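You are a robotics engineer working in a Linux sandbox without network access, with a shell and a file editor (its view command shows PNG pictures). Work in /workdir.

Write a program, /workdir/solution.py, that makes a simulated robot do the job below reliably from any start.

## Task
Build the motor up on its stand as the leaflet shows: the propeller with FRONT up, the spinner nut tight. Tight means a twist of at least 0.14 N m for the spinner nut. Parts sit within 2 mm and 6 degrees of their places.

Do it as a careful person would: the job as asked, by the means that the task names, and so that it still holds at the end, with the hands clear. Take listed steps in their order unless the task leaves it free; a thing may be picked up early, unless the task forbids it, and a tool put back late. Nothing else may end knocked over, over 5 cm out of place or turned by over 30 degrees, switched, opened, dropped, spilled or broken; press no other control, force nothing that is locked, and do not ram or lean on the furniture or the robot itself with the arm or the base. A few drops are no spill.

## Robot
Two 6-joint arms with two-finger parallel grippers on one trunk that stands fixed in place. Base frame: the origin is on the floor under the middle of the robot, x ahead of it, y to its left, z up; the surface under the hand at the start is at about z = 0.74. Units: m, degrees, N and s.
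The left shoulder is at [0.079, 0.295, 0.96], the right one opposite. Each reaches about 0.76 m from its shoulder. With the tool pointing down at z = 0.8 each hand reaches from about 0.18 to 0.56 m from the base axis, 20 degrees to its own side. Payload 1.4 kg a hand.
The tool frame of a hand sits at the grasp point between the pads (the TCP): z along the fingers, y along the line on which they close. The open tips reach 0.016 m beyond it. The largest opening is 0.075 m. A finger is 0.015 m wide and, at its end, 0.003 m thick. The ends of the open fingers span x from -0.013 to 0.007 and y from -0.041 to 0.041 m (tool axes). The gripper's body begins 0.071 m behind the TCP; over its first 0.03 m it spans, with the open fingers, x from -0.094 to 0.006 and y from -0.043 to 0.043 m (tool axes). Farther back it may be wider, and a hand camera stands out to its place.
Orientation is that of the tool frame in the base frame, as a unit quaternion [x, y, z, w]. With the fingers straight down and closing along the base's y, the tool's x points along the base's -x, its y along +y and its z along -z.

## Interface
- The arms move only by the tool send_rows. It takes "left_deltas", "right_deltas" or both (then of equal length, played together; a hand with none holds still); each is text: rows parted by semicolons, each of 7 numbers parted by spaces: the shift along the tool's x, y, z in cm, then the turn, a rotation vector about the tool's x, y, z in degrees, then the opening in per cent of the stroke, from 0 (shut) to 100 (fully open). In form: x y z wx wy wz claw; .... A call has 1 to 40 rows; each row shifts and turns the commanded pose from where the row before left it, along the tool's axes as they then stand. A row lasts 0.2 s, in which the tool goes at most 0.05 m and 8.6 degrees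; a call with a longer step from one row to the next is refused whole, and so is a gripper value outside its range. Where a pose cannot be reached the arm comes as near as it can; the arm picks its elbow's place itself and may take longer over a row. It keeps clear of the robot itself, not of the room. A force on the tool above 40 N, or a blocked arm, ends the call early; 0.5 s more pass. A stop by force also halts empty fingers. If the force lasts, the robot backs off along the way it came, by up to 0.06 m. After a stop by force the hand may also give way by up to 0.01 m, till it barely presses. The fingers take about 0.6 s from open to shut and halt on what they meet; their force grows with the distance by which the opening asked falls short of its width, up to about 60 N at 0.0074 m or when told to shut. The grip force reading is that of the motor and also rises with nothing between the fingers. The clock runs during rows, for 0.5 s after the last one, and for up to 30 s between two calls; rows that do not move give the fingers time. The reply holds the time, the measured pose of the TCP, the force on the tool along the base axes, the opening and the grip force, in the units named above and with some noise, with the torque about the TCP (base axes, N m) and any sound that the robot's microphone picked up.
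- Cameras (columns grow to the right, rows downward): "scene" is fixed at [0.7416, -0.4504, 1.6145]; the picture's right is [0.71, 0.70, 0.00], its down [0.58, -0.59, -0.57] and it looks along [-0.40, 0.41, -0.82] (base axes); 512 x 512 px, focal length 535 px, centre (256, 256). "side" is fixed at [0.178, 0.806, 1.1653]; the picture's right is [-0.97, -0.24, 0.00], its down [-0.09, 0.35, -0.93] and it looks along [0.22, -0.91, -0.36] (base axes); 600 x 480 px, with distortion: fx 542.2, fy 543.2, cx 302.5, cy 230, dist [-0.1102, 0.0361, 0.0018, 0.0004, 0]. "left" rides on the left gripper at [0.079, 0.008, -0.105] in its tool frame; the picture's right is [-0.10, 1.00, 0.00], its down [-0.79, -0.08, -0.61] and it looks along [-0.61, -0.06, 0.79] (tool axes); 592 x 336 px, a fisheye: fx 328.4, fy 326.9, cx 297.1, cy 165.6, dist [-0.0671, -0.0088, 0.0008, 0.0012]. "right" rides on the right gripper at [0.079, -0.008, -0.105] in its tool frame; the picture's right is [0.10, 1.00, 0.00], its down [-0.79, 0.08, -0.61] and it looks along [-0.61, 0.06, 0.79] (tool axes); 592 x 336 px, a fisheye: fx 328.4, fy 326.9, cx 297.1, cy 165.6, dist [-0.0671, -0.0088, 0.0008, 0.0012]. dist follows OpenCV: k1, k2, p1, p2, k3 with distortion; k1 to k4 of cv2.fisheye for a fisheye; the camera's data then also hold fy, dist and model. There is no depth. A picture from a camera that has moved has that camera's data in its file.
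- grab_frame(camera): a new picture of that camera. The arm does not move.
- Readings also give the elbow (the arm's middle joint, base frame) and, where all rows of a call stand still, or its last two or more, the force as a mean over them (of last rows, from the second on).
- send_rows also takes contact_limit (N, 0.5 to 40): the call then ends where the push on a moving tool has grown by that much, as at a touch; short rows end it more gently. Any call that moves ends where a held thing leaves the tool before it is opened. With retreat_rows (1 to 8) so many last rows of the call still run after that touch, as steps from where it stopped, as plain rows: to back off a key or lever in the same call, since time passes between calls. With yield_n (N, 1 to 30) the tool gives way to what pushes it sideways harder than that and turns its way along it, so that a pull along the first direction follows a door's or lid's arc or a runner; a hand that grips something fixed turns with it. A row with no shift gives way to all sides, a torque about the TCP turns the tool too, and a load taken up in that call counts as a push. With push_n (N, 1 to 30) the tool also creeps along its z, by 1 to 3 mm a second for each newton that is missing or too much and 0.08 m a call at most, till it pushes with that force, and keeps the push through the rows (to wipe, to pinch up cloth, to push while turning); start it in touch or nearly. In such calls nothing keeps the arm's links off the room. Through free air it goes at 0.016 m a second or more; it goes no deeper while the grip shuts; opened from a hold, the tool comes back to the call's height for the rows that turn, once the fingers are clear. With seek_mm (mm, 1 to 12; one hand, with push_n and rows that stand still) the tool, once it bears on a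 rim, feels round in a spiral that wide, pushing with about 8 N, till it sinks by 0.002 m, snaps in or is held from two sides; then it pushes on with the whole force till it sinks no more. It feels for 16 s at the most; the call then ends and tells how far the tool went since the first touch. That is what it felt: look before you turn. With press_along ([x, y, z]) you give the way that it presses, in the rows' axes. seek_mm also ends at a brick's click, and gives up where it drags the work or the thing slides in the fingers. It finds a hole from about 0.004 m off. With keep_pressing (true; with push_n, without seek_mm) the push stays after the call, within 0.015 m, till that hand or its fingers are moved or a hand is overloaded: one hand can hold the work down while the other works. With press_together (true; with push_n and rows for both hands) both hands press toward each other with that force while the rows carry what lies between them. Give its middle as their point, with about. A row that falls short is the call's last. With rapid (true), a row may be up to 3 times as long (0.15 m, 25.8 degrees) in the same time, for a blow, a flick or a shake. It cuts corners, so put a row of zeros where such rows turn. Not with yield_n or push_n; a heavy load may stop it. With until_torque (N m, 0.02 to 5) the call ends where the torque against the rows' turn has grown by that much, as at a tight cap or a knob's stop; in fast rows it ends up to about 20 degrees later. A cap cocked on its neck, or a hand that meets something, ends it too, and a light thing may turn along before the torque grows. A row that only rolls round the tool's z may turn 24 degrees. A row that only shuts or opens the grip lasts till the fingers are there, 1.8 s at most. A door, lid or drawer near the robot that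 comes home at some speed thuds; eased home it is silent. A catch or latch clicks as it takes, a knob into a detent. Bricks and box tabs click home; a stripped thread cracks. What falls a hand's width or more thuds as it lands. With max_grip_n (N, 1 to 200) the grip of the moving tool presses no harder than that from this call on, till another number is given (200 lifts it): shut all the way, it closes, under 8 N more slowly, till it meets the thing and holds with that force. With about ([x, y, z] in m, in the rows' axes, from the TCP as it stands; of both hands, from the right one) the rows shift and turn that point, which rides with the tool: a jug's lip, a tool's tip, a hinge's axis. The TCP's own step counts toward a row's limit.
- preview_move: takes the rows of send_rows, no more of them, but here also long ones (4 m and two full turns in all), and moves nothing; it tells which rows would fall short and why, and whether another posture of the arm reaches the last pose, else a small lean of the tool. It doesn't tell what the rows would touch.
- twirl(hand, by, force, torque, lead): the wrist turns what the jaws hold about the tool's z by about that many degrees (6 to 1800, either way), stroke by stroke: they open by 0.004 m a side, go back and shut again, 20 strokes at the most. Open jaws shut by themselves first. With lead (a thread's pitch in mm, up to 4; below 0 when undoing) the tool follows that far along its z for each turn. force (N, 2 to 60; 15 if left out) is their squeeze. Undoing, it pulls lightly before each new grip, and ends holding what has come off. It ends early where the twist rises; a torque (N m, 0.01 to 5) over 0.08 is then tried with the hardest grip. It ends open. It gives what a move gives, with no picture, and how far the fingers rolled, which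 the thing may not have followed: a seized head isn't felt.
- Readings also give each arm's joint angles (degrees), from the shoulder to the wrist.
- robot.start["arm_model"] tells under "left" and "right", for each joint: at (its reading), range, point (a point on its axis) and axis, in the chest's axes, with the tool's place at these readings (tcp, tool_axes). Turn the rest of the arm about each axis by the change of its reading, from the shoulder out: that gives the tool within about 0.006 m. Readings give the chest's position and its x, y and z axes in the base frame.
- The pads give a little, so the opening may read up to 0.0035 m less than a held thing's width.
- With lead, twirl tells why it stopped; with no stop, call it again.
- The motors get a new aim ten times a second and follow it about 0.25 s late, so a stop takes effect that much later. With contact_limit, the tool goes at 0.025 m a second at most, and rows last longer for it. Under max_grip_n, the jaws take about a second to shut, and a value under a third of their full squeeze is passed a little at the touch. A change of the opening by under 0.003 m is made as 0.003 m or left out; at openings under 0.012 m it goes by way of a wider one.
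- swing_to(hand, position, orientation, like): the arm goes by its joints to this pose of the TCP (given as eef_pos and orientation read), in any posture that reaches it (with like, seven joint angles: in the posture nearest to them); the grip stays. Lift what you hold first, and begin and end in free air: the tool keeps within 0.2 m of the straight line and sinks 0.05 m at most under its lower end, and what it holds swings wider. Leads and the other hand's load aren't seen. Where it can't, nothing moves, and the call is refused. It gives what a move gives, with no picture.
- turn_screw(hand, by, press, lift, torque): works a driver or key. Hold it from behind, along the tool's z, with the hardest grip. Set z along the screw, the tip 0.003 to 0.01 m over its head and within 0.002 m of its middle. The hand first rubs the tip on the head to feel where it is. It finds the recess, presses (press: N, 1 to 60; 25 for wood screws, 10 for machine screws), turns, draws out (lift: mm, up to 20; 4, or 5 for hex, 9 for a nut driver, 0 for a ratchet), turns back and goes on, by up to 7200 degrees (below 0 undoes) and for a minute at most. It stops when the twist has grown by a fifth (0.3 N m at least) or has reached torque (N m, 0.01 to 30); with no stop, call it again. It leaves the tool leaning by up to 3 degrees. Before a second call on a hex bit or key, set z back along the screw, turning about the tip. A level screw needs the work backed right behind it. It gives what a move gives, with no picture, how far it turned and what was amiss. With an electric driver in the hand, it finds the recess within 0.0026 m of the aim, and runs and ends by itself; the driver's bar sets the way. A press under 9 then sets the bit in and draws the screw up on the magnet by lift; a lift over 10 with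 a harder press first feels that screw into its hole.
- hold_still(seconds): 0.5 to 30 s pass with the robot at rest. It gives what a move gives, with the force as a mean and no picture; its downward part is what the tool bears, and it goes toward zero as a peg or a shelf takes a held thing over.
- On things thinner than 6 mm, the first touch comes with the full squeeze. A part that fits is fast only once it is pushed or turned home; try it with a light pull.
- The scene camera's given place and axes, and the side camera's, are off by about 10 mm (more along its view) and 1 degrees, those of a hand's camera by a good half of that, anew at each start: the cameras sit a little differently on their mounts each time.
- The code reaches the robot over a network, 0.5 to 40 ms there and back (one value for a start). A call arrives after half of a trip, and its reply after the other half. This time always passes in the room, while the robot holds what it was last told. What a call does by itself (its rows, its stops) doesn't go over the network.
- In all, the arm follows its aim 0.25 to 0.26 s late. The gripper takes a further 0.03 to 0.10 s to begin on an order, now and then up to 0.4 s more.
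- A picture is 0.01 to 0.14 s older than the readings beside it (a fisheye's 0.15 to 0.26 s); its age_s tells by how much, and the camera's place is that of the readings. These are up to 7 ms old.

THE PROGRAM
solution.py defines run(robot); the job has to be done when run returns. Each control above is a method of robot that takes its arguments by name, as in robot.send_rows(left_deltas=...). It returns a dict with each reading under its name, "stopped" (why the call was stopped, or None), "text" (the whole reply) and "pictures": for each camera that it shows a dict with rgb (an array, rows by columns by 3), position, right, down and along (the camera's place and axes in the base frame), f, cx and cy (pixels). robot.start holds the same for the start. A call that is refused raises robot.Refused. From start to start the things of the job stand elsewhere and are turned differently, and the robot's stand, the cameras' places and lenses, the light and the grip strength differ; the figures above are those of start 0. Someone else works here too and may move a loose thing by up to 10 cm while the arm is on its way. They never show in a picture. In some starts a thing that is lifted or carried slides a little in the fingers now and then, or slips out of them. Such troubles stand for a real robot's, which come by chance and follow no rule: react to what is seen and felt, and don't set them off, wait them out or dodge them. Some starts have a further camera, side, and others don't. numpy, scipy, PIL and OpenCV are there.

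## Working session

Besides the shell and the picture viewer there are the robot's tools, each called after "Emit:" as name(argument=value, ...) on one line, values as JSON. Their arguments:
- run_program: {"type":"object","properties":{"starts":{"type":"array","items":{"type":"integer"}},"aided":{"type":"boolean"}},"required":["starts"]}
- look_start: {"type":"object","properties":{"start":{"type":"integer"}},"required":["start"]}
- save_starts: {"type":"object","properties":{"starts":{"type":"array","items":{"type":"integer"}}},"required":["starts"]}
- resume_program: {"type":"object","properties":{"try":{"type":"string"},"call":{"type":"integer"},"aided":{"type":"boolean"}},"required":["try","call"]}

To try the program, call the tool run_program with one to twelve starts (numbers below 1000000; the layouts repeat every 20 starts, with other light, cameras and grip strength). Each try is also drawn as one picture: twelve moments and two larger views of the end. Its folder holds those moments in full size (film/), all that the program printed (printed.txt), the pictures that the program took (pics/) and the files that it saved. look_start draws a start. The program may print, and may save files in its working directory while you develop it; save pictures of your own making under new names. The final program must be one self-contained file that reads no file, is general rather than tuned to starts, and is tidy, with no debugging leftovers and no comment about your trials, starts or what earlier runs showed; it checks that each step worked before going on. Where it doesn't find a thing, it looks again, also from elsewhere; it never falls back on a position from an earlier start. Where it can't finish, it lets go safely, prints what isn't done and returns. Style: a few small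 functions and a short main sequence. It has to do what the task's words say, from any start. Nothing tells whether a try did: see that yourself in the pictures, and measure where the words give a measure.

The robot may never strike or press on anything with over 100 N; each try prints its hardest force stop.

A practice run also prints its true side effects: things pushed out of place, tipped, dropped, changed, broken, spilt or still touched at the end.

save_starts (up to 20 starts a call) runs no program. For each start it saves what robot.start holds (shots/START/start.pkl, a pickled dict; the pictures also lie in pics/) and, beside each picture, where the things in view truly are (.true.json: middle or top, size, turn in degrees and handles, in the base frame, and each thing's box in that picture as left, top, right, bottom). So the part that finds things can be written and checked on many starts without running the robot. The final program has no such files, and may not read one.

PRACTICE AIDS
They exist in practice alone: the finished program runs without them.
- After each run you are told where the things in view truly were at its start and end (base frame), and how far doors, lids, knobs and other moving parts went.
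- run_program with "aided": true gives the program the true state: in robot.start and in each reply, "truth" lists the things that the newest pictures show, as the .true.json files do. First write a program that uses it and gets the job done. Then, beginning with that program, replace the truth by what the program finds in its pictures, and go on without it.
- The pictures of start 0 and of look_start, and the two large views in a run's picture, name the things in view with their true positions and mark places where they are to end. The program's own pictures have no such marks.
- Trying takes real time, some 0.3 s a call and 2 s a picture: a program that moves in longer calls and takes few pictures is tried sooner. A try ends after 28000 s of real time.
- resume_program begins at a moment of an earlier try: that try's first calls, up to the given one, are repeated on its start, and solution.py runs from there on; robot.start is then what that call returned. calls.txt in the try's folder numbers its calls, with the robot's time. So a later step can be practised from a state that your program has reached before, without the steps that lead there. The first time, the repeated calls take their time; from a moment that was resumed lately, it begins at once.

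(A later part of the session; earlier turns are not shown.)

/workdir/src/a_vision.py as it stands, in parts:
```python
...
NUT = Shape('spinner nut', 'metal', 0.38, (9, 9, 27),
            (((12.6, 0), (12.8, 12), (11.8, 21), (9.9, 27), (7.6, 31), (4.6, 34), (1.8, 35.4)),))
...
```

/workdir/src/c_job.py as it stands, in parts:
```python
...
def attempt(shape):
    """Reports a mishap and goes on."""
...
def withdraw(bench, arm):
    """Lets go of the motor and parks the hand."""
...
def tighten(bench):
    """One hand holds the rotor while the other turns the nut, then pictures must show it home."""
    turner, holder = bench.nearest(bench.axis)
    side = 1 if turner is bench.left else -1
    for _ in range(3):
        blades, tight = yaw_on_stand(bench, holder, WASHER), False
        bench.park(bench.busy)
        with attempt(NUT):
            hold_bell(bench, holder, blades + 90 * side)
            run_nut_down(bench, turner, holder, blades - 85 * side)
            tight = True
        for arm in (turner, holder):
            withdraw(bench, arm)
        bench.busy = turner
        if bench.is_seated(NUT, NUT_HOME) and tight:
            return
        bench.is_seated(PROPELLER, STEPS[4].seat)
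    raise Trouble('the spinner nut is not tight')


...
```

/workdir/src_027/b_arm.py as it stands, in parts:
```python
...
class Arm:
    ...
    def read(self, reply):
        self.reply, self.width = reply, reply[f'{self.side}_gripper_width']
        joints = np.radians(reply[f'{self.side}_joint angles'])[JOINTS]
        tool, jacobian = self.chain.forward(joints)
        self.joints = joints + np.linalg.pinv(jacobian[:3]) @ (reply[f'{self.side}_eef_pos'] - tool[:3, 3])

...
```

```bash
cd /workdir; python3 - <<'E'
p='src/c_job.py'; s=open(p).read()
s=s.replace('''        for arm in (turner, holder):
            withdraw(bench, arm)
''','''        for arm in (turner, holder):
            with attempt(NUT):
                withdraw(bench, arm)
''')
open(p,'w').write(s)
E
cat > dev/final.sh <<'E'
#!/bin/sh
cd /workdir/src && cat a_vision.py b_arm.py c_job.py | grep -v '#DBG' > ../solution.py && python3 -m py_compile ../solution.py
E
chmod +x dev/final.sh; dev/final.sh; wc solution.py; awk 'length>120{print FILENAME": "FNR": "length}' solution.py; python3 dev/lint.py solution.py | grep -v -i "unused local" | head -20; grep -n -i -E "log\b|log_|truth|dump|pickle|DBG|start[0-9]|trial" solution.py; grep -n "#" solution.py | grep -v -- "-----" | cut -c1-170; sed -n 1,30p solution.py
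```

```text
 1333  7611 61061 solution.py
solution.py: 760: 121
undefined self top
unused globals {'run', 'Step'}
unused methods []
long [760]
195:        r, g, b = np.log(cv2.GaussianBlur(self.rgb, (0, 0), 1.2) + 4).transpose(2, 0, 1)
268:    grey = np.log(view.rgb @ np.float32([0.3, 0.55, 0.15]) + 8)
23:PLAN = np.mgrid[0.204:0.72:PLAN_STEP, -0.6:0.6:PLAN_STEP]    # the part of the bench within the arms' reach
33:    clear: float          # the least fit of its edges in close views
34:    patch: tuple          # half length, half width and height of the patch of its colour
35:    pieces: tuple         # bottom first, each a convex stack of (radius, height) rings
36:    marks: tuple = ()     # rings that show on top faces
37:    rest: float = 0.0     # height of its foot where it is laid out (m)
160:        self.grippers = []    # (tool pose, opening) of the hands that may hide things
534:FRICTION = np.radians([0.3, 0.75, 0.55, 0.42, 0.42, 0.38])    # how far each joint trails its aim
535:PLAY = np.radians([0.2, 0.08, 0.08, 0.08, 0.1, 0.1])          # and how far it may stand from its reading
536:STIFFNESS = np.array([80, 80, 80, 40, 10, 10])                # N m for each radian
589:        self.held = None    # the pose of a held part in the tool's frame
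768:BEAM = (0.195, 0.142)    # front and top of the robot's own crossbeam
824:# x, y and roll of the left hand for pictures that cover its half of the bench
970:    grip: float     # height of the fingertips above the part's foot
971:    entry: float    # height of its foot as it meets the post or shaft
972:    seat: float     # and when it is home
1079:    arm.held[1, 3] = 0    # the fingers centre it
1213:SNUG, TIGHT = 0.125, 0.22    # N m as the motors read it, which leaves a margin for their friction
1260:    rolled_off = turner.reply['stopped']    # which the fingers do only where the nut resists
"""Builds the motor up on its stand: stator, bell, drive hub, backplate, propeller, washer, nut.

All places are in the board's frame: z = 0 on its top, x and y along its printed grid. The grid
tells the true pose of a hand camera in each picture, which corrects the arm's own readings.
Lengths are in metres; poses are 4 x 4 matrices.
"""
import re
from contextlib import contextmanager, suppress
from dataclasses import dataclass
from functools import cached_property

import cv2
import numpy as np
from scipy import ndimage
from scipy.linalg import block_diag
from scipy.spatial.transform import Rotation

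MM = 0.001
GRID = 0.05
BOARD_HEIGHT, TABLE, PEG = 0.752, -0.012, 0.012
UP = np.array([0.0, 0.0, 1.0])
PLAN_STEP = 0.003
PLAN = np.mgrid[0.204:0.72:PLAN_STEP, -0.6:0.6:PLAN_STEP]    # the part of the bench within the arms' reach


# ---------------------------------------------------------------- the parts

@dataclass(frozen=True)
class Shape:
    """A round thing, in mm above its foot."""
```

```bash
cd /workdir && grep -n "finger_force" src/b_arm.py && cat dev/final.sh && awk 'length>120 {print FILENAME": "FNR}' solution.py
```

```text
241:            if abs(self.width - self.opening) < 2 * MM or (not opening and self.reply[f'{self.side}_finger_force'] > 10):
#!/bin/sh
cd /workdir/src && cat a_vision.py b_arm.py c_job.py | grep -v '#DBG' > ../solution.py && python3 -m py_compile ../solution.py
solution.py: 760
```

```bash
cd /workdir && sed -n 1,620p solution.py | cut -c1-130 | head -c 29000
```

```text
"""Builds the motor up on its stand: stator, bell, drive hub, backplate, propeller, washer, nut.

All places are in the board's frame: z = 0 on its top, x and y along its printed grid. The grid
tells the true pose of a hand camera in each picture, which corrects the arm's own readings.
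Lengths are in metres; poses are 4 x 4 matrices.
"""
import re
from contextlib import contextmanager, suppress
from dataclasses import dataclass
from functools import cached_property

import cv2
import numpy as np
from scipy import ndimage
from scipy.linalg import block_diag
from scipy.spatial.transform import Rotation

MM = 0.001
GRID = 0.05
BOARD_HEIGHT, TABLE, PEG = 0.752, -0.012, 0.012
UP = np.array([0.0, 0.0, 1.0])
PLAN_STEP = 0.003
PLAN = np.mgrid[0.204:0.72:PLAN_STEP, -0.6:0.6:PLAN_STEP]    # the part of the bench within the arms' reach


# ---------------------------------------------------------------- the parts

@dataclass(frozen=True)
class Shape:
    """A round thing, in mm above its foot."""
    name: str
    colour: str
    clear: float          # the least fit of its edges in close views
    patch: tuple          # half length, half width and height of the patch of its colour
    pieces: tuple         # bottom first, each a convex stack of (radius, height) rings
    marks: tuple = ()     # rings that show on top faces
    rest: float = 0.0     # height of its foot where it is laid out (m)

    @property
    def radius(self):
        return max(r for r, _ in self.pieces[0]) * MM

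    @property
    def height(self):
        return self.pieces[0][-1][1] * MM

    @property
    def top(self):
        return self.pieces[-1][-1][1] * MM

    def middle(self, where):
        return apply(where, UP * self.height / 2)


BLADE = 0.14
STAND = Shape('stand', 'grey', 0.5, (55, 55, 8),
              (((25, 50), (25, 56)), ((10, 58),), ((7, 58), (7, 82.7), (6, 84))), ((3, 83.6),))
STATOR = Shape('stator', 'copper', 0.42, (19, 19, 21),
               (((20.1, 2), (20.1, 20), (17.5, 21.7)),), ((11, 22), (7.2, 21.6)))
BELL = Shape('bell', 'red', 0.5, (24, 24, 24),
             (((25, 0), (25, 27.5), (22.6, 30)), ((3.9, 30), (3.9, 66.2), (3.3, 67))), ((22.6, 30),))
HUB = Shape('drive hub', 'yellow', 0.55, (12, 12, 7), (((13, 0), (13, 7.8)),), ((12.8, 8), (4.4, 7.8)), PEG)
BACKPLATE = Shape('backplate', 'blue', 0.55, (22, 22, 4), (((23, 0), (23, 4.8)),), ((22.8, 5), (4.4, 4.8)), PEG)
PROPELLER = Shape('propeller', 'orange', 0.45, (140, 11, 6),
                  (((11.1, 0), (11.1, 10.5)),), ((11, 10.5), (4.2, 10.5)), PEG)
WASHER = Shape('washer', 'metal', 0.6, (11, 11, 3), (((12, 0), (12, 3.8)),), ((11.9, 3.9), (4.5, 3.9)), PEG)
NUT = Shape('spinner nut', 'metal', 0.38, (9, 9, 27),
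            (((12.6, 0), (12.8, 12), (11.8, 21), (9.9, 27), (7.6, 31), (4.6, 34), (1.8, 35.4)),))


# ---------------------------------------------------------------- geometry

def unit(v):
    return v / (np.linalg.norm(v, axis=-1, keepdims=True) + 1e-12)


def pose(position=(0, 0, 0), turn=(0, 0, 0)):
    """A pose from a position and a rotation vector or matrix."""
    result = np.eye(4)
    result[:3, :3] = turn if np.ndim(turn) == 2 else Rotation.from_rotvec(turn).as_matrix()
    result[:3, 3] = position
    return result


def inverse(a):
    return pose(-a[:3, 3] @ a[:3, :3], a[:3, :3].T)


def apply(a, points):
    return np.asarray(points) @ a[:3, :3].T + a[:3, 3]


def moved(a, shift=(0, 0, 0), turn=(0, 0, 0), about=None):
    """The pose turned about a point (its own origin if none is given), then shifted."""
    about = a[:3, 3] if about is None else np.asarray(about)
    return pose(about + shift, turn) @ pose(-about) @ a


def difference(a, b):
    """The shift and the rotation vector that take pose b to pose a."""
    return np.r_[a[:3, 3] - b[:3, 3], Rotation.from_matrix(a[:3, :3] @ b[:3, :3].T).as_rotvec()]


def yaw_of(direction):
    return np.degrees(np.arctan2(direction[1], direction[0]))


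def facing(where, yaw):
    """The pose turned about its own z so that its x points toward yaw."""
    side = unit(np.cross(where[:3, 2], [np.cos(np.radians(yaw)), np.sin(np.radians(yaw)), 0]))
    return pose(where[:3, 3], np.column_stack([np.cross(side, where[:3, 2]), side, where[:3, 2]]))


def is_near(where, point):
    return np.linalg.norm(where[:3, 3] - point) < 8 * MM


def is_upright(where):
    return where[2, 2] > 0.6


def maximise(score, spread, rounds=10, count=250):
    """Cross-entropy search around zero; score(candidates, fine) rates many candidates at once."""
    rng = np.random.default_rng(0)
    mean, cov = np.zeros(len(spread)), np.eye(len(spread))
    for step in range(rounds):
        tried = rng.multivariate_normal(mean, cov, count * (4 if step == 0 else 1))
        best = tried[np.argsort(-score(tried * spread, step >= rounds // 3))[:count // 10]]
        mean, cov = best.mean(0), 1.4 * np.cov(best.T) + 0.03 * cov
    return mean * spread


def displaced(points, moves, about):
    """The points under each of many moves (shift, rotation vector) about one point."""
    turns = Rotation.from_rotvec(moves[:, 3:]).as_matrix()
    return (points - about) @ turns.transpose(0, 2, 1) + (about + moves[:, :3])[:, None]


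# ---------------------------------------------------------------- pictures

def sample(image, pixels):
    pixels = pixels.astype(np.float32)
    return cv2.remap(image, pixels[..., 0], pixels[..., 1], cv2.INTER_CUBIC)


def ramp(value, low, high):
    return np.clip((value - low) / (high - low), 0, 1)


class View:
    """A picture of a hand's fisheye camera, with that camera's pose."""

    def __init__(self, picture):
        self.rgb = picture['rgb'].astype(np.float32)
        axes = np.column_stack([picture['right'], picture['down'], picture['along']])
        self.pose = pose(picture['position'], Rotation.from_matrix(axes).as_matrix())
        self.focal = np.array([picture['f'], picture.get('fy', picture['f'])])
        self.centre = np.array([picture['cx'], picture['cy']])
        self.lens = np.r_[np.asarray(picture['dist'])[::-1], 1.0]
        self.grippers = []    # (tool pose, opening) of the hands that may hide things
        self.on_grid = False

    def project(self, points):
        local = (points - self.pose[:3, 3]) @ self.pose[:3, :3]
        off_axis = np.hypot(local[..., 0], local[..., 1]) + 1e-12
        angle = np.minimum(np.arctan2(off_axis, local[..., 2]), 1.5)
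        scale = angle * np.polyval(self.lens, angle ** 2) / off_axis
        return local[..., :2] * scale[..., None] * self.focal + self.centre

    def rays(self, pixels):
        """Unit directions in the camera's axes."""
        flat = (pixels - self.centre) / self.focal
        angle = bent = np.linalg.norm(flat, axis=-1, keepdims=True)
        for _ in range(8):
            angle = bent / np.polyval(self.lens, angle ** 2)
        return np.concatenate([unit(flat) * np.sin(angle), np.cos(angle)], -1)

    def shows(self, points):
        """Which points lie in the picture and not behind a gripper."""
        pixels = self.project(points)
        seen = np.all((pixels > 3) & (pixels < np.array(self.rgb.shape[1::-1]) - 4), axis=-1)
        sight = points[:, None] + unit(self.pose[:3, 3] - points)[:, None] * (
            np.linalg.norm(self.pose[:3, 3] - points, axis=1)[:, None] * np.linspace(0, 0.95, 120) ** 2)[..., None]
        for tool, opening in self.grippers:
            seen &= ~in_gripper(apply(inverse(tool), sight), opening).any(1)
        return seen

    def nearness(self, points):
        """How much this picture counts for points: fully if they are near."""
        return np.minimum(1, 0.4 / np.linalg.norm(points - self.pose[:3, 3], axis=-1)) ** 2

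    @cached_property
    def tints(self):
        """Logarithms of red, of blue over green and of brightness, all relative to the board's."""
        r, g, b = np.log(cv2.GaussianBlur(self.rgb, (0, 0), 1.2) + 4).transpose(2, 0, 1)
        board = (2 * g - r - b > 0.25) & (g > r) & (g > b) & (g > 3.6)
        return [t - np.median(t[board] if board.any() else t) for t in (r - g, b - g, g)]

    @cached_property
    def colours(self):
        """For each colour, how much each pixel has it (0 to 1)."""
        red, blue, light = self.tints
        grey = ramp(red + blue, 0.08, 0.25) * ramp(red, 0.75, 0.55) * ramp(blue - red, 0.2, 0.08)
        warm = ramp(red, 0.55, 0.75) * ramp(red, 1.6, 1.35) * ramp(blue, 0.1, -0.1)
        return {
            'green': ramp(np.hypot(red, blue), 0.22, 0.12) * ramp(light, -1.0, -0.7),
            'grey': grey,
            'metal': grey * ramp(light, -0.45, -0.15),
            'red': ramp(red, 0.8, 1.1) * ramp(blue, -0.35, -0.15),
            'orange': warm,
            'copper': warm,
            'yellow': ramp(red, 0.15, 0.3) * ramp(red, 0.8, 0.65) * ramp(blue, -0.25, -0.45),
            'blue': ramp(blue, 0.38, 0.52) * ramp(red, 0.4, 0.25),
        }

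    @cached_property
    def edges(self):
        """Coarse and fine maps of edge strength, as vectors at twice the edge normal's angle."""
        gx, gy = (ndimage.gaussian_filter(self.rgb, (0.9, 0.9, 0), order=o) for o in ((0, 1, 0), (1, 0, 0)))
        doubled = np.dstack([(gx * gx - gy * gy).sum(2), (2 * gx * gy).sum(2)])
        strength = np.sqrt(np.linalg.norm(doubled, axis=2))
        nearby = cv2.GaussianBlur(strength, (0, 0), 4) + 1.5 * np.median(strength)
        fine = unit(doubled) * np.sqrt(strength / nearby)[..., None] / 1.5
        return cv2.GaussianBlur(fine, (0, 0), 1.5), fine


def in_gripper(points, opening):
    """Which points (tool axes) lie in a finger or the gripper's body, with a little margin."""
    x, y, back = points[..., 0], np.abs(points[..., 1]) - opening / 2, 0.017 - points[..., 2]
    finger = (back > 0) & (x > -0.008 - 0.72 * back) & (y > -0.0005) & (y < 0.004 + 0.1 * back + 4 * back ** 2)
    body = (back > 0.078) & (x > -0.12) & (y < max(0.026, 0.047 - opening / 2))
    return ((finger & (y < 0.026)) | body) & (x < 0.008) & (back < 0.25)


# ---------------------------------------------------------------- the camera on its mount

FINGER_OUTLINE = np.array([(-37.8, 0, -29), (-6.2, 0, 16), (6.9, 0, 16), (6.9, 2.7, 16),
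                           (6.7, 7.3, -9.7), (6.7, 13.5, -25)]) * MM


def find_mount(view, nominal, opening):
    """The camera's true pose in the tool's frame, from the outline of the dark fingers."""
    view.pose = nominal
    points, ahead = [], []
    for side in (-1, 1):
        corners = (FINGER_OUTLINE + [0, opening / 2, 0]) * [1, side, 1]
        for a, b, count in zip(corners, corners[1:], (16, 6, 4, 10, 10)):
            points += [a + (b - a) * (i + 0.5) / count for i in range(count)]
            ahead += [unit(b - a) * side * 1e-4] * count
    points = np.array(points)
    normals = unit(view.project(points + ahead) - view.project(points))[:, ::-1] * [1, -1]
    slopes = [np.dstack([ndimage.gaussian_filter(view.rgb[..., 1], blur, order=o) for o in ((0, 1), (1, 0))])
              for blur in (2.5, 0.9)]
    slopes = [s / np.sqrt(np.linalg.norm(s, axis=2, keepdims=True) + 0.5) for s in slopes]

    def score(moves, fine):
        pixels = view.project(displaced(points, moves, np.zeros(3)))
        return (sample(slopes[fine], pixels) * normals).sum(-1).mean(1) - 100 * (moves[:, 3:] ** 2).sum(1)

    move = maximise(score, np.array([8, 5, 8, 5, 5, 5]) * 1e-3, rounds=14, count=1000)
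    return inverse(pose(move[:3], move[3:])) @ nominal


# ---------------------------------------------------------------- the camera over the grid

def grid_points(view):
    """Pixels on the board's thin bright lines, their normals and their weights."""
    grey = np.log(view.rgb @ np.float32([0.3, 0.55, 0.15]) + 8)
    gx, gy, gxx, gyy, gxy = (ndimage.gaussian_filter(grey, 1.2, order=o)
                             for o in ((0, 1), (1, 0), (0, 2), (2, 0), (1, 1)))
    split = np.hypot((gxx - gyy) / 2, gxy)
    bend = split - (gxx + gyy) / 2
    angle = 0.5 * np.arctan2(-2 * gxy, gyy - gxx)
    normal = np.dstack([np.cos(angle), np.sin(angle)])
    to_crest = normal * ((gx * normal[..., 0] + gy * normal[..., 1]) / np.maximum(bend, 1e-9))[..., None]
    board = ndimage.binary_erosion(view.colours['green'] > 0.3, iterations=4)
    noise = np.median(split[board]) if board.any() else 1.0
    crest = board & (np.abs(to_crest).max(2) <= 0.5) & (bend > 4 * noise) & (split > 1.8 * noise)
    return np.argwhere(crest)[:, ::-1] + to_crest[crest], normal[crest], np.minimum(bend[crest] / noise / 10, 1)


def on_board(camera, rays):
    """Where rays (camera axes) meet the board's plane."""
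    world = rays @ camera[:3, :3].T
    return camera[:2, 3] - world[:, :2] * camera[2, 3] / np.minimum(world[:, 2:], -1e-3)


def search_grid(camera, rays, across, pivot):
    """A rough camera pose from one that is some degrees off: the one that makes the lines most regular."""
    def waves(moves):
        turns = Rotation.from_rotvec(moves[:, :3]).as_matrix()
        eye = pivot + turns @ (camera[:3, 3] - pivot) + moves[:, 3:] * UP
        world = rays @ (turns @ camera[:3, :3]).transpose(0, 2, 1)
        place = eye[:, across] - world[:, np.arange(len(rays)), across] * eye[:, 2:] / np.minimum(world[..., 2], -1e-3)
        return np.exp(2j * np.pi * place / GRID) @ np.eye(2)[across]

    move = maximise(lambda moves, _: np.abs(waves(moves)).sum(1), np.array([0.05, 0.05, 0.05, 0.008]), 6, 1000)
    shift = -np.angle(waves(move[None])[0]) * GRID / (2 * np.pi)
    return moved(camera, np.r_[shift, move[3]], move[:3], pivot)


def fit_grid(view, pivot, rough):
    """Corrects view.pose by the grid. Returns how sure that is (an information matrix), or None."""
    pixels, normals, weights = grid_points(view)
    rays = view.rays(pixels)
    places = on_board(view.pose, rays)
    along = np.abs(unit(on_board(view.pose, view.rays(pixels + normals[:, ::-1] * [1, -1])) - places))
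    across = along.argmin(1)
    pixel_size = np.abs(on_board(view.pose, view.rays(pixels + normals)) - places)[np.arange(len(rays)), across]
    usable = (along.min(1) < 0.42) & (pixel_size < 0.003) & (pixel_size > 1e-5)
    if usable.sum() < 150:
        return None
    rays, across, pixel_size, weights = (a[usable] for a in (rays, across, pixel_size, weights))
    some = slice(None, None, len(rays) // 400 + 1)
    camera = search_grid(view.pose, rays[some], across[some], pivot) if rough else view.pose

    def misses(move):
        place = on_board(moved(camera, move[:3], move[3:], pivot), rays)[np.arange(len(rays)), across]
        return ((place + GRID / 2) % GRID - GRID / 2) / pixel_size

    move = np.zeros(6)
    for width in (20, 16, 12, 9, 6, 4, 3, 2, 1.5, 1.5, 1.5):
        miss = misses(move)
        slope = np.column_stack([misses(move + step) - miss for step in np.eye(6) * 1e-6]) / 1e-6
        weight = weights * ramp((miss / width) ** 2, 1, 0) ** 2 * (np.abs(slope).max(1) < 1e5)
        information = slope.T @ (slope * weight[:, None])
        move -= np.linalg.solve(information + 1e4 * width * np.eye(6), slope.T @ (weight * miss))
    hits = np.abs(misses(move)) < 1
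    if hits.mean() < 0.55 or np.bincount(across[hits], minlength=2).min() < 30:
        return None
    view.pose, view.on_grid = moved(camera, move[:3], move[3:], pivot), True
    return information


# ---------------------------------------------------------------- parts in pictures

def ring(radius, height, count=72):
    angle = np.linspace(0, 2 * np.pi, count, endpoint=False)
    return np.column_stack([radius * np.cos(angle), radius * np.sin(angle), np.full(count, height)]) * MM


def resampled(loop, spacing):
    """Evenly spaced points along a closed loop."""
    loop = np.vstack([loop, loop[:1]])
    length = np.r_[0, np.cumsum(np.linalg.norm(np.diff(loop, axis=0), axis=1))]
    at = np.linspace(0, length[-1], max(12, int(length[-1] / spacing)), endpoint=False)
    return np.column_stack([np.interp(at, length, column) for column in loop.T])


class Outline:
    """The edges that a shape at about a given pose shows in a view."""

    def __init__(self, shape, view, where, spacing=1.2 * MM):
        self.shape, self.view, self.about = shape, view, shape.middle(where)
        loops, hulls = [], []
        for piece in shape.pieces:
            points = apply(where, np.vstack([ring(*r) for r in piece]))
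            pixels = view.project(points).astype(np.float32)
            order = cv2.convexHull(pixels, returnPoints=False)[:, 0]
            loops.append((points[order], piece[-1][1]))
            hulls.append((pixels[order], piece[-1][1]))
        loops += [(apply(where, ring(*mark)), mark[1]) for mark in shape.marks]
        rows = []
        for index, (loop, top) in enumerate(loops):
            points = resampled(loop, spacing)
            pixels = view.project(points)
            normals = unit(np.roll(pixels, -1, 0) - np.roll(pixels, 1, 0))[:, ::-1] * [1, -1]
            free = [all(cv2.pointPolygonTest(hull, tuple(p), False) < 0 for hull, high in hulls if high > top + 1)
                    for p in pixels]
            rows.append(np.column_stack([points, normals, np.full(len(points), index)])[free])
        rows = np.vstack(rows)
        seen = view.shows(rows[:, :3])
        self.share, self.weight = seen.mean(), seen.mean() * view.nearness(self.about)
        self.points, self.normals, self.rim = rows[seen, :3], rows[seen, 3:5], rows[seen, 5] == 0

    def rate(self, moves, fine):
        """For each move, how well the edges fit and how well the colour does."""
        pixels = self.view.project(displaced(self.points, moves, self.about))
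        nx, ny = self.normals.T
        edge = (sample(self.view.edges[fine], pixels) * np.column_stack([nx * nx - ny * ny, 2 * nx * ny])).sum(-1)
        colour, rim = self.view.colours[self.shape.colour], pixels[:, self.rim]
        middle = rim.mean(1, keepdims=True)
        inside = sum(sample(colour, middle + (rim - middle) * k).mean(1) for k in (0.5, 0.8)) / 2
        outside = sample(colour, middle + (rim - middle) * 1.25).mean(1)
        return edge.mean(1), inside - (outside if self.shape is not STAND else 0.3)


def outlines(shape, views, where, **options):
    found = [Outline(shape, view, where, **options) for view in views]
    return [o for o in found if o.share > 0.3 and o.rim.sum() > 5]


def rating(seen, moves, fine, colour_weight):
    rates = [o.rate(moves, fine) for o in seen]
    return np.average([edge + colour_weight * colour for edge, colour in rates], 0, [o.weight for o in seen])


def refine(shape, views, where, spread):
    """The best pose near the given one, and its (edge, colour) fit.

    spread: how far off the given one may be, in mm sideways, in mm in height and degrees of tilt.
    """
    side, up, tilt = spread[0] * MM, spread[1] * MM, np.radians(spread[2])
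    spread, axes = np.array([side, side, up, tilt, tilt, 0]), block_diag(np.eye(3), where[:3, :3].T)
    for limit in (np.inf, 1):
        seen = outlines(shape, views, where)
        if not seen:
            return where, np.zeros(2)
        move = maximise(lambda moves, fine: rating(seen, moves @ axes, fine or limit == 1, 0.1 if fine else 0.6),
                        np.minimum(spread, limit * np.array([MM, MM, MM, 0.03, 0.03, 1]))) @ axes
        where = moved(where, move[:3], move[3:], seen[0].about)
    return where, np.average([o.rate(move[None], True) for o in seen], 0, [o.weight for o in seen])[:, 0]


def footprints(shape):
    """Filters for a plan of the bench that answer to the shape's patch, one for each way that it may lie."""
    length, width, _ = shape.patch
    x, y = np.mgrid[-55:56, -55:56] * PLAN_STEP / MM
    for angle in np.radians(range(0, 180, 4 if length > width else 180)):
        u, v = x * np.cos(angle) + y * np.sin(angle), y * np.cos(angle) - x * np.sin(angle)
        inside, gap, near = (np.hypot(u / (length + more), v / (width + more)) < 1 for more in (0, 9, 18))
        yield inside / inside.sum() - 2 * (near ^ gap) / (near ^ gap).sum()


def around(point, reach):
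    """A square area of the bench's plan."""
    return np.maximum(np.abs(PLAN[0] - point[0]), np.abs(PLAN[1] - point[1])) < reach


def patches(shape, views, area, height):
    """The places in an area where the views agree best on a patch of the shape's colour and size."""
    plan = np.dstack([*PLAN, np.full(PLAN.shape[1:], height)])
    votes, voters = 0, 0.5
    for view in views:
        coarse = plan[2::4, 2::4]
        seen = view.shows(coarse.reshape(-1, 3)).reshape(coarse.shape[:2])
        seen = (cv2.resize(seen.astype(float), plan.shape[1::-1]) > 0.99) * view.nearness(plan)
        votes, voters = votes + sample(view.colours[shape.colour], view.project(plan)) * seen, voters + seen
    votes = ndimage.white_tophat(votes / voters, int(3 * shape.patch[0] * MM / PLAN_STEP) + 4)
    answer = np.max([cv2.filter2D(votes, -1, kernel) for kernel in footprints(shape)], axis=0)
    peaks = (answer == ndimage.maximum_filter(answer, 15)) & area
    return plan[peaks][np.argsort(-answer[peaks])[:20]] * [1, 1, 0]


def tipped(shape, middle, tilt, count):
    """Poses of a part with its middle at a point, tipped by so many degrees in each of so many directions."""
    return [pose(middle, axis * np.radians(tilt)) @ pose(-UP * shape.height / 2) for axis in unit(ring(1, 0, count))]


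def stances(shape):
    """How a loose part may rest, likeliest first: a weight, the height of its patch and its poses at the origin."""
    for floor in sorted({shape.rest, 0, TABLE}, reverse=True):
        yield 0.85 if floor < 0 else 1, floor + shape.patch[2] * MM, [pose(UP * floor)]
    leaning, lying = [(shape.rest + shape.height / 2, 27)], [(floor + shape.radius, 102) for floor in (0, TABLE)]
    for height, tilt in leaning + ([] if shape.rest else lying):
        yield 0.85, height, tipped(shape, UP * height, tilt, 12)


def merit(fit, count):
    """How good an (edge, colour) fit over so many views is."""
    return (fit[0] + 0.2 * fit[1]) * ramp(fit[1], 0.0, 0.08) * count / (count + 0.5)


def candidates(shape, views, places, poses):
    """Those of the poses, at any of the places, that fit best, with their merits."""
    steps = np.arange(-3 - shape.patch[1] // 6, 4 + shape.patch[1] // 6) * 2 * MM
    moves = np.array([(x, y, 0, 0, 0, 0) for x in steps for y in steps])
    rough = []
    for where in (moved(each, place) for place in places for each in poses):
        seen = outlines(shape, views, where, spacing=3 * MM)
        if seen:
            rates = rating(seen, moves, False, 0.2)
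            rough.append((rates.max(), moved(where, moves[rates.argmax(), :3])))
    for _, where in sorted(rough, key=lambda r: -r[0])[:4]:
        where, fit = refine(shape, views, where, (3, 0, 8 if len(poses) > 1 else 0))
        count = sum(o.weight for o in outlines(shape, views, where, spacing=3 * MM))
        yield where, merit(fit, count)


def find(shape, views, area, least=0.3, enough=np.inf):
    """The best pose of a thing in an area, or None if none has the least merit."""
    found = [(None, least)]
    for weight, height, poses in stances(shape):
        for where, value in candidates(shape, views, patches(shape, views, area, height), poses):
            if area[around(shape.middle(where), PLAN_STEP)].any():
                found.append((where, weight * value))
        where, best = max(found, key=lambda candidate: candidate[1])
        if best > enough:
            break
    return None if where is None else with_yaw(shape, views, where)


def is_lettering(views, point):
    """Whether two views show one and the same flat pattern on the board at a point."""
    points = np.dstack([*np.mgrid[-15:15:61j, -15:15:61j] * MM + point[:2, None, None], np.zeros((61, 61))])
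    patterns = [ndimage.gaussian_laplace(sample(view.rgb[..., 0], view.project(points)), 2).ravel() for view in views]
    return np.corrcoef(patterns)[0, 1] > 0.45


def pinpoint(shape, views, area):
    """The pose of a loose part in close views, even if it leans on something. None if they don't show it."""
    where = find(shape, views, area, least=0.1)
    if where is None or (not is_upright(where) and is_lettering(views, shape.middle(where))):
        return None
    where, fit = refine(shape, views, where, (1, 0, 0))
    free, better = refine(shape, views, where, (4, 5, 12))
    if better[0] > fit[0] + (0.03 if 0.6 < where[2, 2] < 0.99 else 0.12):
        where, fit = free, better
    return with_yaw(shape, views, where) if fit[0] > shape.clear and fit[1] > 0.1 else None


def with_yaw(shape, views, where):
    """A part's pose; the propeller's is turned so that its x lies along the blades."""
    if shape is not PROPELLER:
        return where
    points = np.stack([apply(where, ring(r, 5, 360)) for r in np.linspace(25, 0.95 * BLADE / MM, 12)], axis=1)
    votes = sum((sample(view.colours['orange'], view.project(points))
                 * view.shows(points.reshape(-1, 3)).reshape(360, -1)).sum(1) for view in views)
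    turn = ndimage.gaussian_filter1d(votes[:180] + votes[180:], 6, mode='wrap').argmax()
    return where @ pose(turn=UP * np.radians(turn))


def shows_front(view, where):
    """Whether the word FRONT darkens one side of the top of the propeller's hub."""
    x, y = np.mgrid[-6:6:25j, 6:8.6:6j] * MM
    bands = [apply(where, np.dstack([x, y * side, np.full(x.shape, PROPELLER.height)])) for side in (1, -1)]
    darker, lighter = sorted(sample(view.rgb[..., 0], view.project(band)).mean() for band in bands)
    return darker < 0.94 * lighter


# ---------------------------------------------------------------- the arms

JOINTS = [0, 1, 3, 4, 5, 6]
FRICTION = np.radians([0.3, 0.75, 0.55, 0.42, 0.42, 0.38])    # how far each joint trails its aim
PLAY = np.radians([0.2, 0.08, 0.08, 0.08, 0.1, 0.1])          # and how far it may stand from its reading
STIFFNESS = np.array([80, 80, 80, 40, 10, 10])                # N m for each radian
LEAST_ELBOW = np.radians(32)
STROKE = 0.075


class Trouble(Exception):
    """A step did not work."""


class Kinematics:
    def __init__(self, model, chest):
        self.home = np.radians(model['at'])[JOINTS]
        self.limits = np.radians(np.array(model['range'])[JOINTS] + [3, -3])
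        self.limits[2, 0] = LEAST_ELBOW
        self.points = np.array(model['point'])[JOINTS] + chest
        self.axes = unit(np.array(model['axis'])[JOINTS])
        self.tool = pose(model['tcp'] + chest, Rotation.from_matrix(np.transpose(model['tool_axes'])).as_matrix())

    def forward(self, joints):
        """The tool's pose and its Jacobian."""
        chain, axes, points = np.eye(4), [], []
        turns = Rotation.from_rotvec(self.axes * (joints - self.home)[:, None]).as_matrix()
        for turn, axis, point in zip(turns, self.axes, self.points):
            axes.append(chain[:3, :3] @ axis)
            points.append(apply(chain, point))
            chain = chain @ pose(point - turn @ point, turn)
        tool = chain @ self.tool
        return tool, np.hstack([np.cross(axes, tool[:3, 3] - points), axes]).T

    def solve(self, target, joints):
        """The joints that come nearest to a pose, and whether they reach it."""
        weights = np.array([1, 1, 1, 0.15, 0.15, 0.15])
        for _ in range(40):
            tool, jacobian = self.forward(joints)
            miss, jacobian = difference(target, tool) * weights, jacobian * weights[:, None]
            if np.abs(miss).max() < 1e-5:
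                return joints, True
            pull = jacobian.T @ miss
            jacobian = jacobian * np.where(pull > 0, joints < self.limits[:, 1], joints > self.limits[:, 0])
            step = np.linalg.solve(jacobian.T @ jacobian + 1e-5 * np.eye(6), jacobian.T @ miss)
            joints = np.clip(joints + step / max(1, np.abs(step).max() / 0.3), *self.limits.T)
        return joints, False


class Arm:
    """One arm, moved in the board's frame. Each picture of the grid improves its calibration."""

    def __init__(self, robot, side):
        self.robot, self.side = robot, side
        self.chain = Kinematics(robot.start['arm_model'][side], np.array(robot.start['chest position']))
        self.base, self.offsets = pose(-UP * BOARD_HEIGHT), np.zeros(6)
        self.doubt = np.diag(np.r_[[0.03] * 6, 0.03, 0.03, 0.005, [0.01] * 3] ** 2)
        self.heading, self.opening = np.zeros(6), STROKE
        self.held = None    # the pose of a held part in the tool's frame
        self.read(robot.start)
        self.aim = self.joints
        self.commanded = self.chain.forward(self.joints)[0]
        view = View(robot.start['pictures'][side])
        self.mount = find_mount(view, inverse(self.commanded) @ view.pose, self.width)
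        self.calibrate(view)

    def read(self, reply):
        self.reply, self.width = reply, reply[f'{self.side}_gripper_width']
        joints = np.radians(reply[f'{self.side}_joint angles'])[JOINTS]
        tool, jacobian = self.chain.forward(joints)
        self.joints = joints + np.linalg.pinv(jacobian[:3]) @ (reply[f'{self.s
```

```bash
cd /workdir && sed -n 555,930p solution.py
```

```text
        """The tool's pose and its Jacobian."""
        chain, axes, points = np.eye(4), [], []
        turns = Rotation.from_rotvec(self.axes * (joints - self.home)[:, None]).as_matrix()
        for turn, axis, point in zip(turns, self.axes, self.points):
            axes.append(chain[:3, :3] @ axis)
            points.append(apply(chain, point))
            chain = chain @ pose(point - turn @ point, turn)
        tool = chain @ self.tool
        return tool, np.hstack([np.cross(axes, tool[:3, 3] - points), axes]).T

    def solve(self, target, joints):
        """The joints that come nearest to a pose, and whether they reach it."""
        weights = np.array([1, 1, 1, 0.15, 0.15, 0.15])
        for _ in range(40):
            tool, jacobian = self.forward(joints)
            miss, jacobian = difference(target, tool) * weights, jacobian * weights[:, None]
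            if np.abs(miss).max() < 1e-5:
                return joints, True
            pull = jacobian.T @ miss
            jacobian = jacobian * np.where(pull > 0, joints < self.limits[:, 1], joints > self.limits[:, 0])
            step = np.linalg.solve(jacobian.T @ jacobian + 1e-5 * np.eye(6), jacobian.T @ miss)
            joints = np.clip(joints + step / max(1, np.abs(step).max() / 0.3), *self.limits.T)
        return joints, False


class Arm:
    """One arm, moved in the board's frame. Each picture of the grid improves its calibration."""

    def __init__(self, robot, side):
        self.robot, self.side = robot, side
        self.chain = Kinematics(robot.start['arm_model'][side], np.array(robot.start['chest position']))
        self.base, self.offsets = pose(-UP * BOARD_HEIGHT), np.zeros(6)
        self.doubt = np.diag(np.r_[[0.03] * 6, 0.03, 0.03, 0.005, [0.01] * 3] ** 2)
        self.heading, self.opening = np.zeros(6), STROKE
        self.held = None    # the pose of a held part in the tool's frame
        self.read(robot.start)
        self.aim = self.joints
        self.commanded = self.chain.forward(self.joints)[0]
        view = View(robot.start['pictures'][side])
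        self.mount = find_mount(view, inverse(self.commanded) @ view.pose, self.width)
        self.calibrate(view)

    def read(self, reply):
        self.reply, self.width = reply, reply[f'{self.side}_gripper_width']
        joints = np.radians(reply[f'{self.side}_joint angles'])[JOINTS]
        tool, jacobian = self.chain.forward(joints)
        self.joints = joints + np.linalg.pinv(jacobian[:3]) @ (reply[f'{self.side}_eef_pos'] - tool[:3, 3])

    def tool_at(self, joints):
        return self.base @ self.chain.forward(joints + self.offsets)[0]

    @property
    def tool(self):
        return self.tool_at(self.joints)

    @property
    def part(self):
        return self.tool @ self.held

    def holding(self, where):
        """The tool's pose that puts the held part there."""
        return where @ inverse(self.held)

    def joints_for(self, target, near):
        self.chain.limits += self.offsets[:, None]
        joints, reached = self.chain.solve(inverse(self.base) @ target, near + self.offsets)
        self.chain.limits -= self.offsets[:, None]
        return joints - self.offsets, reached

    def reaches(self, *targets):
        return all(self.joints_for(target, self.chain.home)[1] for target in targets)

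    @property
    def shoulder(self):
        return apply(self.base, self.chain.points[0])

    @property
    def drift(self):
        """How far the tool is from where the robot reads it."""
        return (self.tool - self.chain.forward(self.joints)[0])[:3, 3]

    @property
    def miss(self):
        """How far the tool is from its aim."""
        return np.linalg.norm((self.tool - self.tool_at(self.aim))[:3, 3])

    @property
    def twist(self):
        return self.reply[f'{self.side}_ft_torque'][2]

    def bearing(self, point):
        return yaw_of(point - self.shoulder)

    def calibrate(self, view):
        """Places a picture by the grid and lets a Kalman filter learn the arm's errors from it."""
        tool = self.tool
        lever = np.cross(np.eye(3), tool[:3, 3] - self.shoulder).T
        slope = np.hstack([self.chain.forward(self.joints + self.offsets)[1],
                           np.block([[np.eye(3), lever], [np.zeros((3, 3)), np.eye(3)]])])
        expected = slope @ self.doubt @ slope.T
        view.pose = tool @ self.mount
        information = fit_grid(view, tool[:3, 3], rough=np.trace(expected[3:, 3:]) > 0.02 ** 2)
        if information is not None:
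            miss = difference(view.pose @ inverse(self.mount), tool)
            noise = 4 * np.linalg.inv(information) + np.diag(np.r_[[1e-4] * 3, [1e-3] * 3] ** 2)
            gain = self.doubt @ slope.T @ np.linalg.inv(expected + noise)
            change = gain @ miss
            self.doubt = self.doubt - gain @ slope @ self.doubt
            self.offsets = self.offsets + change[:6]
            self.base = moved(self.base, change[6:9], change[9:], self.shoulder)
        view.pose = self.tool @ self.mount
        view.grippers = [(self.tool, self.width)]
        return view

    def look(self):
        reply = self.robot.grab_frame(camera=self.side)
        return self.calibrate(View(reply['pictures'][self.side]))

    def row(self, step):
        return ' '.join(f'{v:.2f}' for v in (*step[:3] * 100, *np.degrees(step[3:]), 100 * self.opening / STROKE))

    def allows(self, *targets):
        """Whether the robot would take this way, which it does not if it comes too near itself."""
        poses = [self.commanded] + [self.chain.forward(self.joints_for(t, self.aim)[0])[0] for t in targets]
        rows = [self.row(difference(inverse(a) @ b, np.eye(4))) for a, b in zip(poses, poses[1:])]
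        return 'short' not in self.robot.preview_move(**{f'{self.side}_deltas': '; '.join(rows)})['text']

    def row_to(self, joints):
        """The next row toward these joint positions."""
        step = difference(inverse(self.commanded) @ self.chain.forward(joints)[0], np.eye(4))
        step /= max(1, np.linalg.norm(step[:3]) / 0.049, np.linalg.norm(step[3:]) / np.radians(8.4))
        step = np.r_[step[:3].round(4), np.radians(np.degrees(step[3:]).round(1))]
        self.commanded = self.commanded @ pose(step[:3], step[3:])
        return self.row(step)

    def send(self, commands, **options):
        """Sends joint positions as rows and waits for the arm to come to rest. A row or two may fall short."""
        commands, shortfalls = [*commands, commands[-1], commands[-1]], 0
        self.doubt[:6, :6] += np.diag(PLAY ** 2)
        while commands:
            rows = '; '.join(self.row_to(joints) for joints in commands[:40])
            self.read(self.robot.send_rows(**{f'{self.side}_deltas': rows}, **options))
            short = re.search(r'out of reach\D*(\d+)', self.reply['text'])
            commands = commands[max(1, int(short[1])) if short else 40:]
            if short or self.reply['stopped']:
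                self.commanded, shortfalls = self.chain.forward(self.joints)[0], shortfalls + 1
            if self.reply['stopped'] or (shortfalls > 2 and self.miss > 15 * MM):
                self.aim, self.heading = self.joints, np.zeros(6)
                raise Trouble(self.reply['stopped'] or f'the {self.side} arm cannot go there')

    def catch_up(self, share):
        """In free air: lets the next move make up for a share of what the last one missed."""
        self.commanded = self.chain.forward(self.aim + self.heading * FRICTION + share * (self.joints - self.aim))[0]

    def line(self, targets, speed):
        """Joint positions, one a row, along straight lines through the poses."""
        path = [self.aim]
        for target in targets:
            start = self.tool_at(path[-1])
            way = difference(target, start)
            count = int(max(np.linalg.norm(way[:3]) / (0.2 * speed), np.linalg.norm(way[3:]) / 0.1)) + 1
            for share in np.arange(1, count + 1) / count:
                path.append(self.joints_for(moved(start, way[:3] * share, way[3:] * share), path[-1])[0])
        return path[1:]

    def move(self, *targets, speed=0.15, **options):
        """Goes along straight lines, each joint's aim leading it by its friction."""
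        commands = []
        for joints in self.line(targets, speed):
            self.heading = np.clip(self.heading + 6 * (joints - self.aim) / FRICTION, -1, 1)
            self.aim = joints
            commands.append(joints + self.heading * FRICTION)
        self.send(commands, **options)
        if self.miss > 9 * MM and not options:
            self.catch_up(0.25)

    def wiggle(self, target, speed=0.05, size=2.3, press=0):
        """Goes a short way while shaking the joints less and less, which frees them of their friction.

        Once there, the fingertips press down with so many newtons.
        """
        path = self.line([target], speed)
        sizes = np.r_[[size] * len(path), np.linspace(size, 0.8, 7), 0]
        shaking = np.outer(sizes * (-1) ** np.arange(len(sizes))[::-1], FRICTION * [1, -1, 1, -1, 1, 1])
        tool, jacobian = self.chain.forward(path[-1])
        give = np.r_[-UP, np.cross(tool[:3, :3] @ TIP, -UP)] @ jacobian / STIFFNESS
        pressing = np.outer(ramp(np.arange(len(sizes)), len(path) - 1, len(path) + 2), press * give)
        self.aim, self.heading = path[-1], np.zeros(6)
        self.send(np.array(path + path[-1:] * 8) + shaking + pressing)

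    def settle(self, target, tries=1):
        """Goes a short way through free air, as exactly as it can."""
        for _ in range(tries):
            self.wiggle(target)
            if self.miss > 18 * MM:
                raise Trouble(f'something is in the way of the {self.side} hand')
            self.catch_up(np.clip(self.miss / (3 * MM), 0.3, 0.8))
            if self.miss < 1 * MM:
                break

    def grip(self, opening, **options):
        """Opens or shuts the fingers and waits until they are there or press on something."""
        self.opening = min(opening, STROKE)
        for _ in range(3):
            self.send([self.aim + self.heading * FRICTION], **options)
            if abs(self.width - self.opening) < 2 * MM or (not opening and self.reply[f'{self.side}_finger_force'] > 10):
                break


# ---------------------------------------------------------------- the hands

TIP = np.array([0.001, 0.0, 0.016])
TRAVEL_HEIGHT = 0.19
BEAM = (0.195, 0.142)    # front and top of the robot's own crossbeam


def hand(point, pitch, yaw):
    """The tool's pose with the fingertips at a point, pointing down and by pitch degrees toward yaw."""
    turn = Rotation.from_euler('yz', [180 - pitch, yaw], degrees=True).as_matrix()
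    return pose(point - turn @ TIP, turn)


def steepest(arm, point, yaw, pitch=0):
    """The pose at a point with the least pitch that the arm can reach."""
    while pitch < 50 and not arm.reaches(hand(point + UP * 0.01, pitch, yaw)):
        pitch += 5
    return hand(point, pitch, yaw)


def overhead(arm, point):
    return steepest(arm, np.r_[point[:2], TRAVEL_HEIGHT], arm.bearing(point))


def backed(tool, distance):
    return tool @ pose(-UP * distance)


def raised(tool, height):
    """The pose with its fingertips at least that high."""
    return moved(tool, UP * max(0, height - apply(tool, TIP)[2]))


def travel(arm, target):
    """Takes an empty hand to a pose, over the top of everything."""
    arm.move(*(overhead(arm, apply(end, TIP)) for end in (arm.tool, target)), target, speed=0.2)


def hand_points(opening):
    """Points on the fingers, the gripper's body and its camera, in the tool's axes."""
    edge = resampled(np.array([(7, 3, 16), (-6, 3, 16), (-38, 14, -29), (-60, 21, -45), (-98, 25, -57),
                               (-98, 25, -90), (7, 25, -90), (7, 25, -55), (7, 13.5, -25)]) * MM, 6 * MM)
    finger = np.vstack([edge, edge * [1, 0, 1]]) + [0, opening / 2, 0]
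    camera = (np.array(list(np.ndindex(3, 3, 3))) * 18 + [70, -18, -135]) * MM
    return np.vstack([finger, finger * [1, -1, 1], camera])


def clearance(points, posts):
    """How far points keep from upright cylinders (x, y, top, radius)."""
    beside = np.linalg.norm(points[:, None, :2] - posts[:, :2], axis=2) - posts[:, 3]
    return np.maximum(beside, points[:, 2:] - posts[:, 2]).min()


def room(points, posts):
    """How far points keep from upright cylinders and from the robot's own beam."""
    return min(clearance(points, posts), (points[:, ::2] - BEAM).max(1).min())


# ---------------------------------------------------------------- the bench

# x, y and roll of the left hand for pictures that cover its half of the bench
VIEWPOINTS = np.array([(0.33, 0.1, 0), (0.45, 0.1, 0), (0.46, 0.34, 0), (0.33, 0.34, 0), (0.33, 0.25, -85)])


def cylinders(shape, where):
    """A thing as upright cylinders (x, y, top, radius)."""
    tops = [(UP * z * MM, r * MM) for piece in shape.pieces for r, z in piece]
    if shape is PROPELLER:
        tops += [((x, 0, shape.height), 0.016) for x in np.linspace(-BLADE, BLADE, 21)]
    if shape is STAND:
        tops += [(UP * 0.008, 0.07), (UP * 0.126, 0.028)]
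    return [(*apply(where, top), radius) for top, radius in tops]


class Bench:
    """The arms, the stand's axis and where the loose and the built-in parts were last seen."""

    def __init__(self, robot):
        self.arms = self.left, self.right = Arm(robot, 'left'), Arm(robot, 'right')
        self.loose, self.built, self.laid_out = {}, {}, {}
        self.axis = self.busy = None

    def park(self, arm, ahead=0.25):
        travel(arm, overhead(arm, arm.shoulder * [1, 1.15, 0] + [ahead, 0, 0]))

    def go_over(self, arm, point, roll=0):
        """Brings a hand over a point, with the other one out of its way."""
        if self.busy not in (arm, None):
            self.park(self.busy)
        self.busy = arm
        travel(arm, overhead(arm, point) @ pose(turn=UP * np.radians(roll)))

    def nearest(self, point):
        return sorted(self.arms, key=lambda arm: np.linalg.norm(arm.shoulder - point))

    def find_grid(self):
        """Lets both arms see the grid, and count its lines from the same one."""
        for arm in self.arms:
            for ahead in (0.25, 0.32, 0.39):
                self.park(arm, ahead)
                if arm.look().on_grid:
                    break
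            else:
                raise Trouble('the board is not in sight')
        self.right.base[:2, 3] += np.round((self.left.drift - self.right.drift)[:2] / GRID) * GRID

    @property
    def pegs(self):
        return {shape: point for shape, point in self.laid_out.items() if shape.rest}

    def vacant(self, shape, loose, empty=()):
        """The area in which to seek a part. The stand's plate is too much like the nut to seek that there."""
        taken = [(point, 0.02) for point in empty]
        taken += [(peg, 0.02) for other, peg in self.pegs.items() if other is not shape]
        for other, where in (loose | self.built).items():
            reach = 0.06 if (shape, other) == (NUT, STAND) else 0.02
            taken += [(point, reach) for point in cylinders(other, where) if other is not shape]
        return sum((around(*each) for each in taken), np.zeros(PLAN.shape[1:])) == 0

    def survey(self, shapes, empty=()):
        """Looks over the bench for these things, but not at empty places; from elsewhere while one is missing."""
        views = []
        for shift in ((0, 0, 0), (0.06, 0.07, 0), (-0.05, -0.1, 0)):
            for arm, side in zip(self.arms, (1, -1)):
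                arm.opening = 0
                for x, y, roll in (VIEWPOINTS + shift) * [1, side, side]:
                    with suppress(Trouble):
                        self.go_over(arm, np.array([x, y, 0]), roll)
                    views.append(arm.look())
                    views[-1].grippers = [(each.tool, each.width) for each in self.arms]
            found = {}
            for shape in sorted(shapes, key=lambda shape: -shape.patch[0]):
                where = find(shape, views, self.vacant(shape, found, empty), enough=0.35)
                if where is not None:
                    found[shape] = self.loose[shape] = where
            if len(found) == len(shapes):
                return
        raise Trouble('not found: ' + ', '.join(shape.name for shape in shapes if shape not in found))

    def find_all(self):
        self.built = {}
        self.survey([STAND] + [step.shape for step in STEPS])
        self.built[STAND] = self.loose.pop(STAND)
        self.axis = self.built[STAND][:3, 3] * [1, 1, 0]
        self.laid_out = {shape: where[:3, 3] for shape, where in self.loose.items()}

    def posts(self, but=None):
        """What stands in a hand's way, as upright cylinders (x, y, top, radius)."""
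        posts = [(*peg[:2], 0.02, 0.009) for peg in self.pegs.values() if not (but and is_near(self.loose[but], peg))]
        for shape, where in (self.loose | self.built).items():
            posts += cylinders(shape, where) if shape is not but else []
        return np.array(posts)

    def inspect(self, arm, point):
        """Two close pictures of a point, from different sides."""
        self.go_over(arm, point)
        arm.opening, views = STROKE, []
        for turn in (-25, 25):
            tool = backed(steepest(arm, point, arm.bearing(point) + turn, 15), 0.06)
            while room(apply(tool, hand_points(STROKE)), self.posts()) < 0.03:
                tool = moved(tool, UP * 0.01)
            with suppress(Trouble):
                arm.move(tool)
            views.append(arm.look())
        return views

    def is_around(self, shape, point, views):
```

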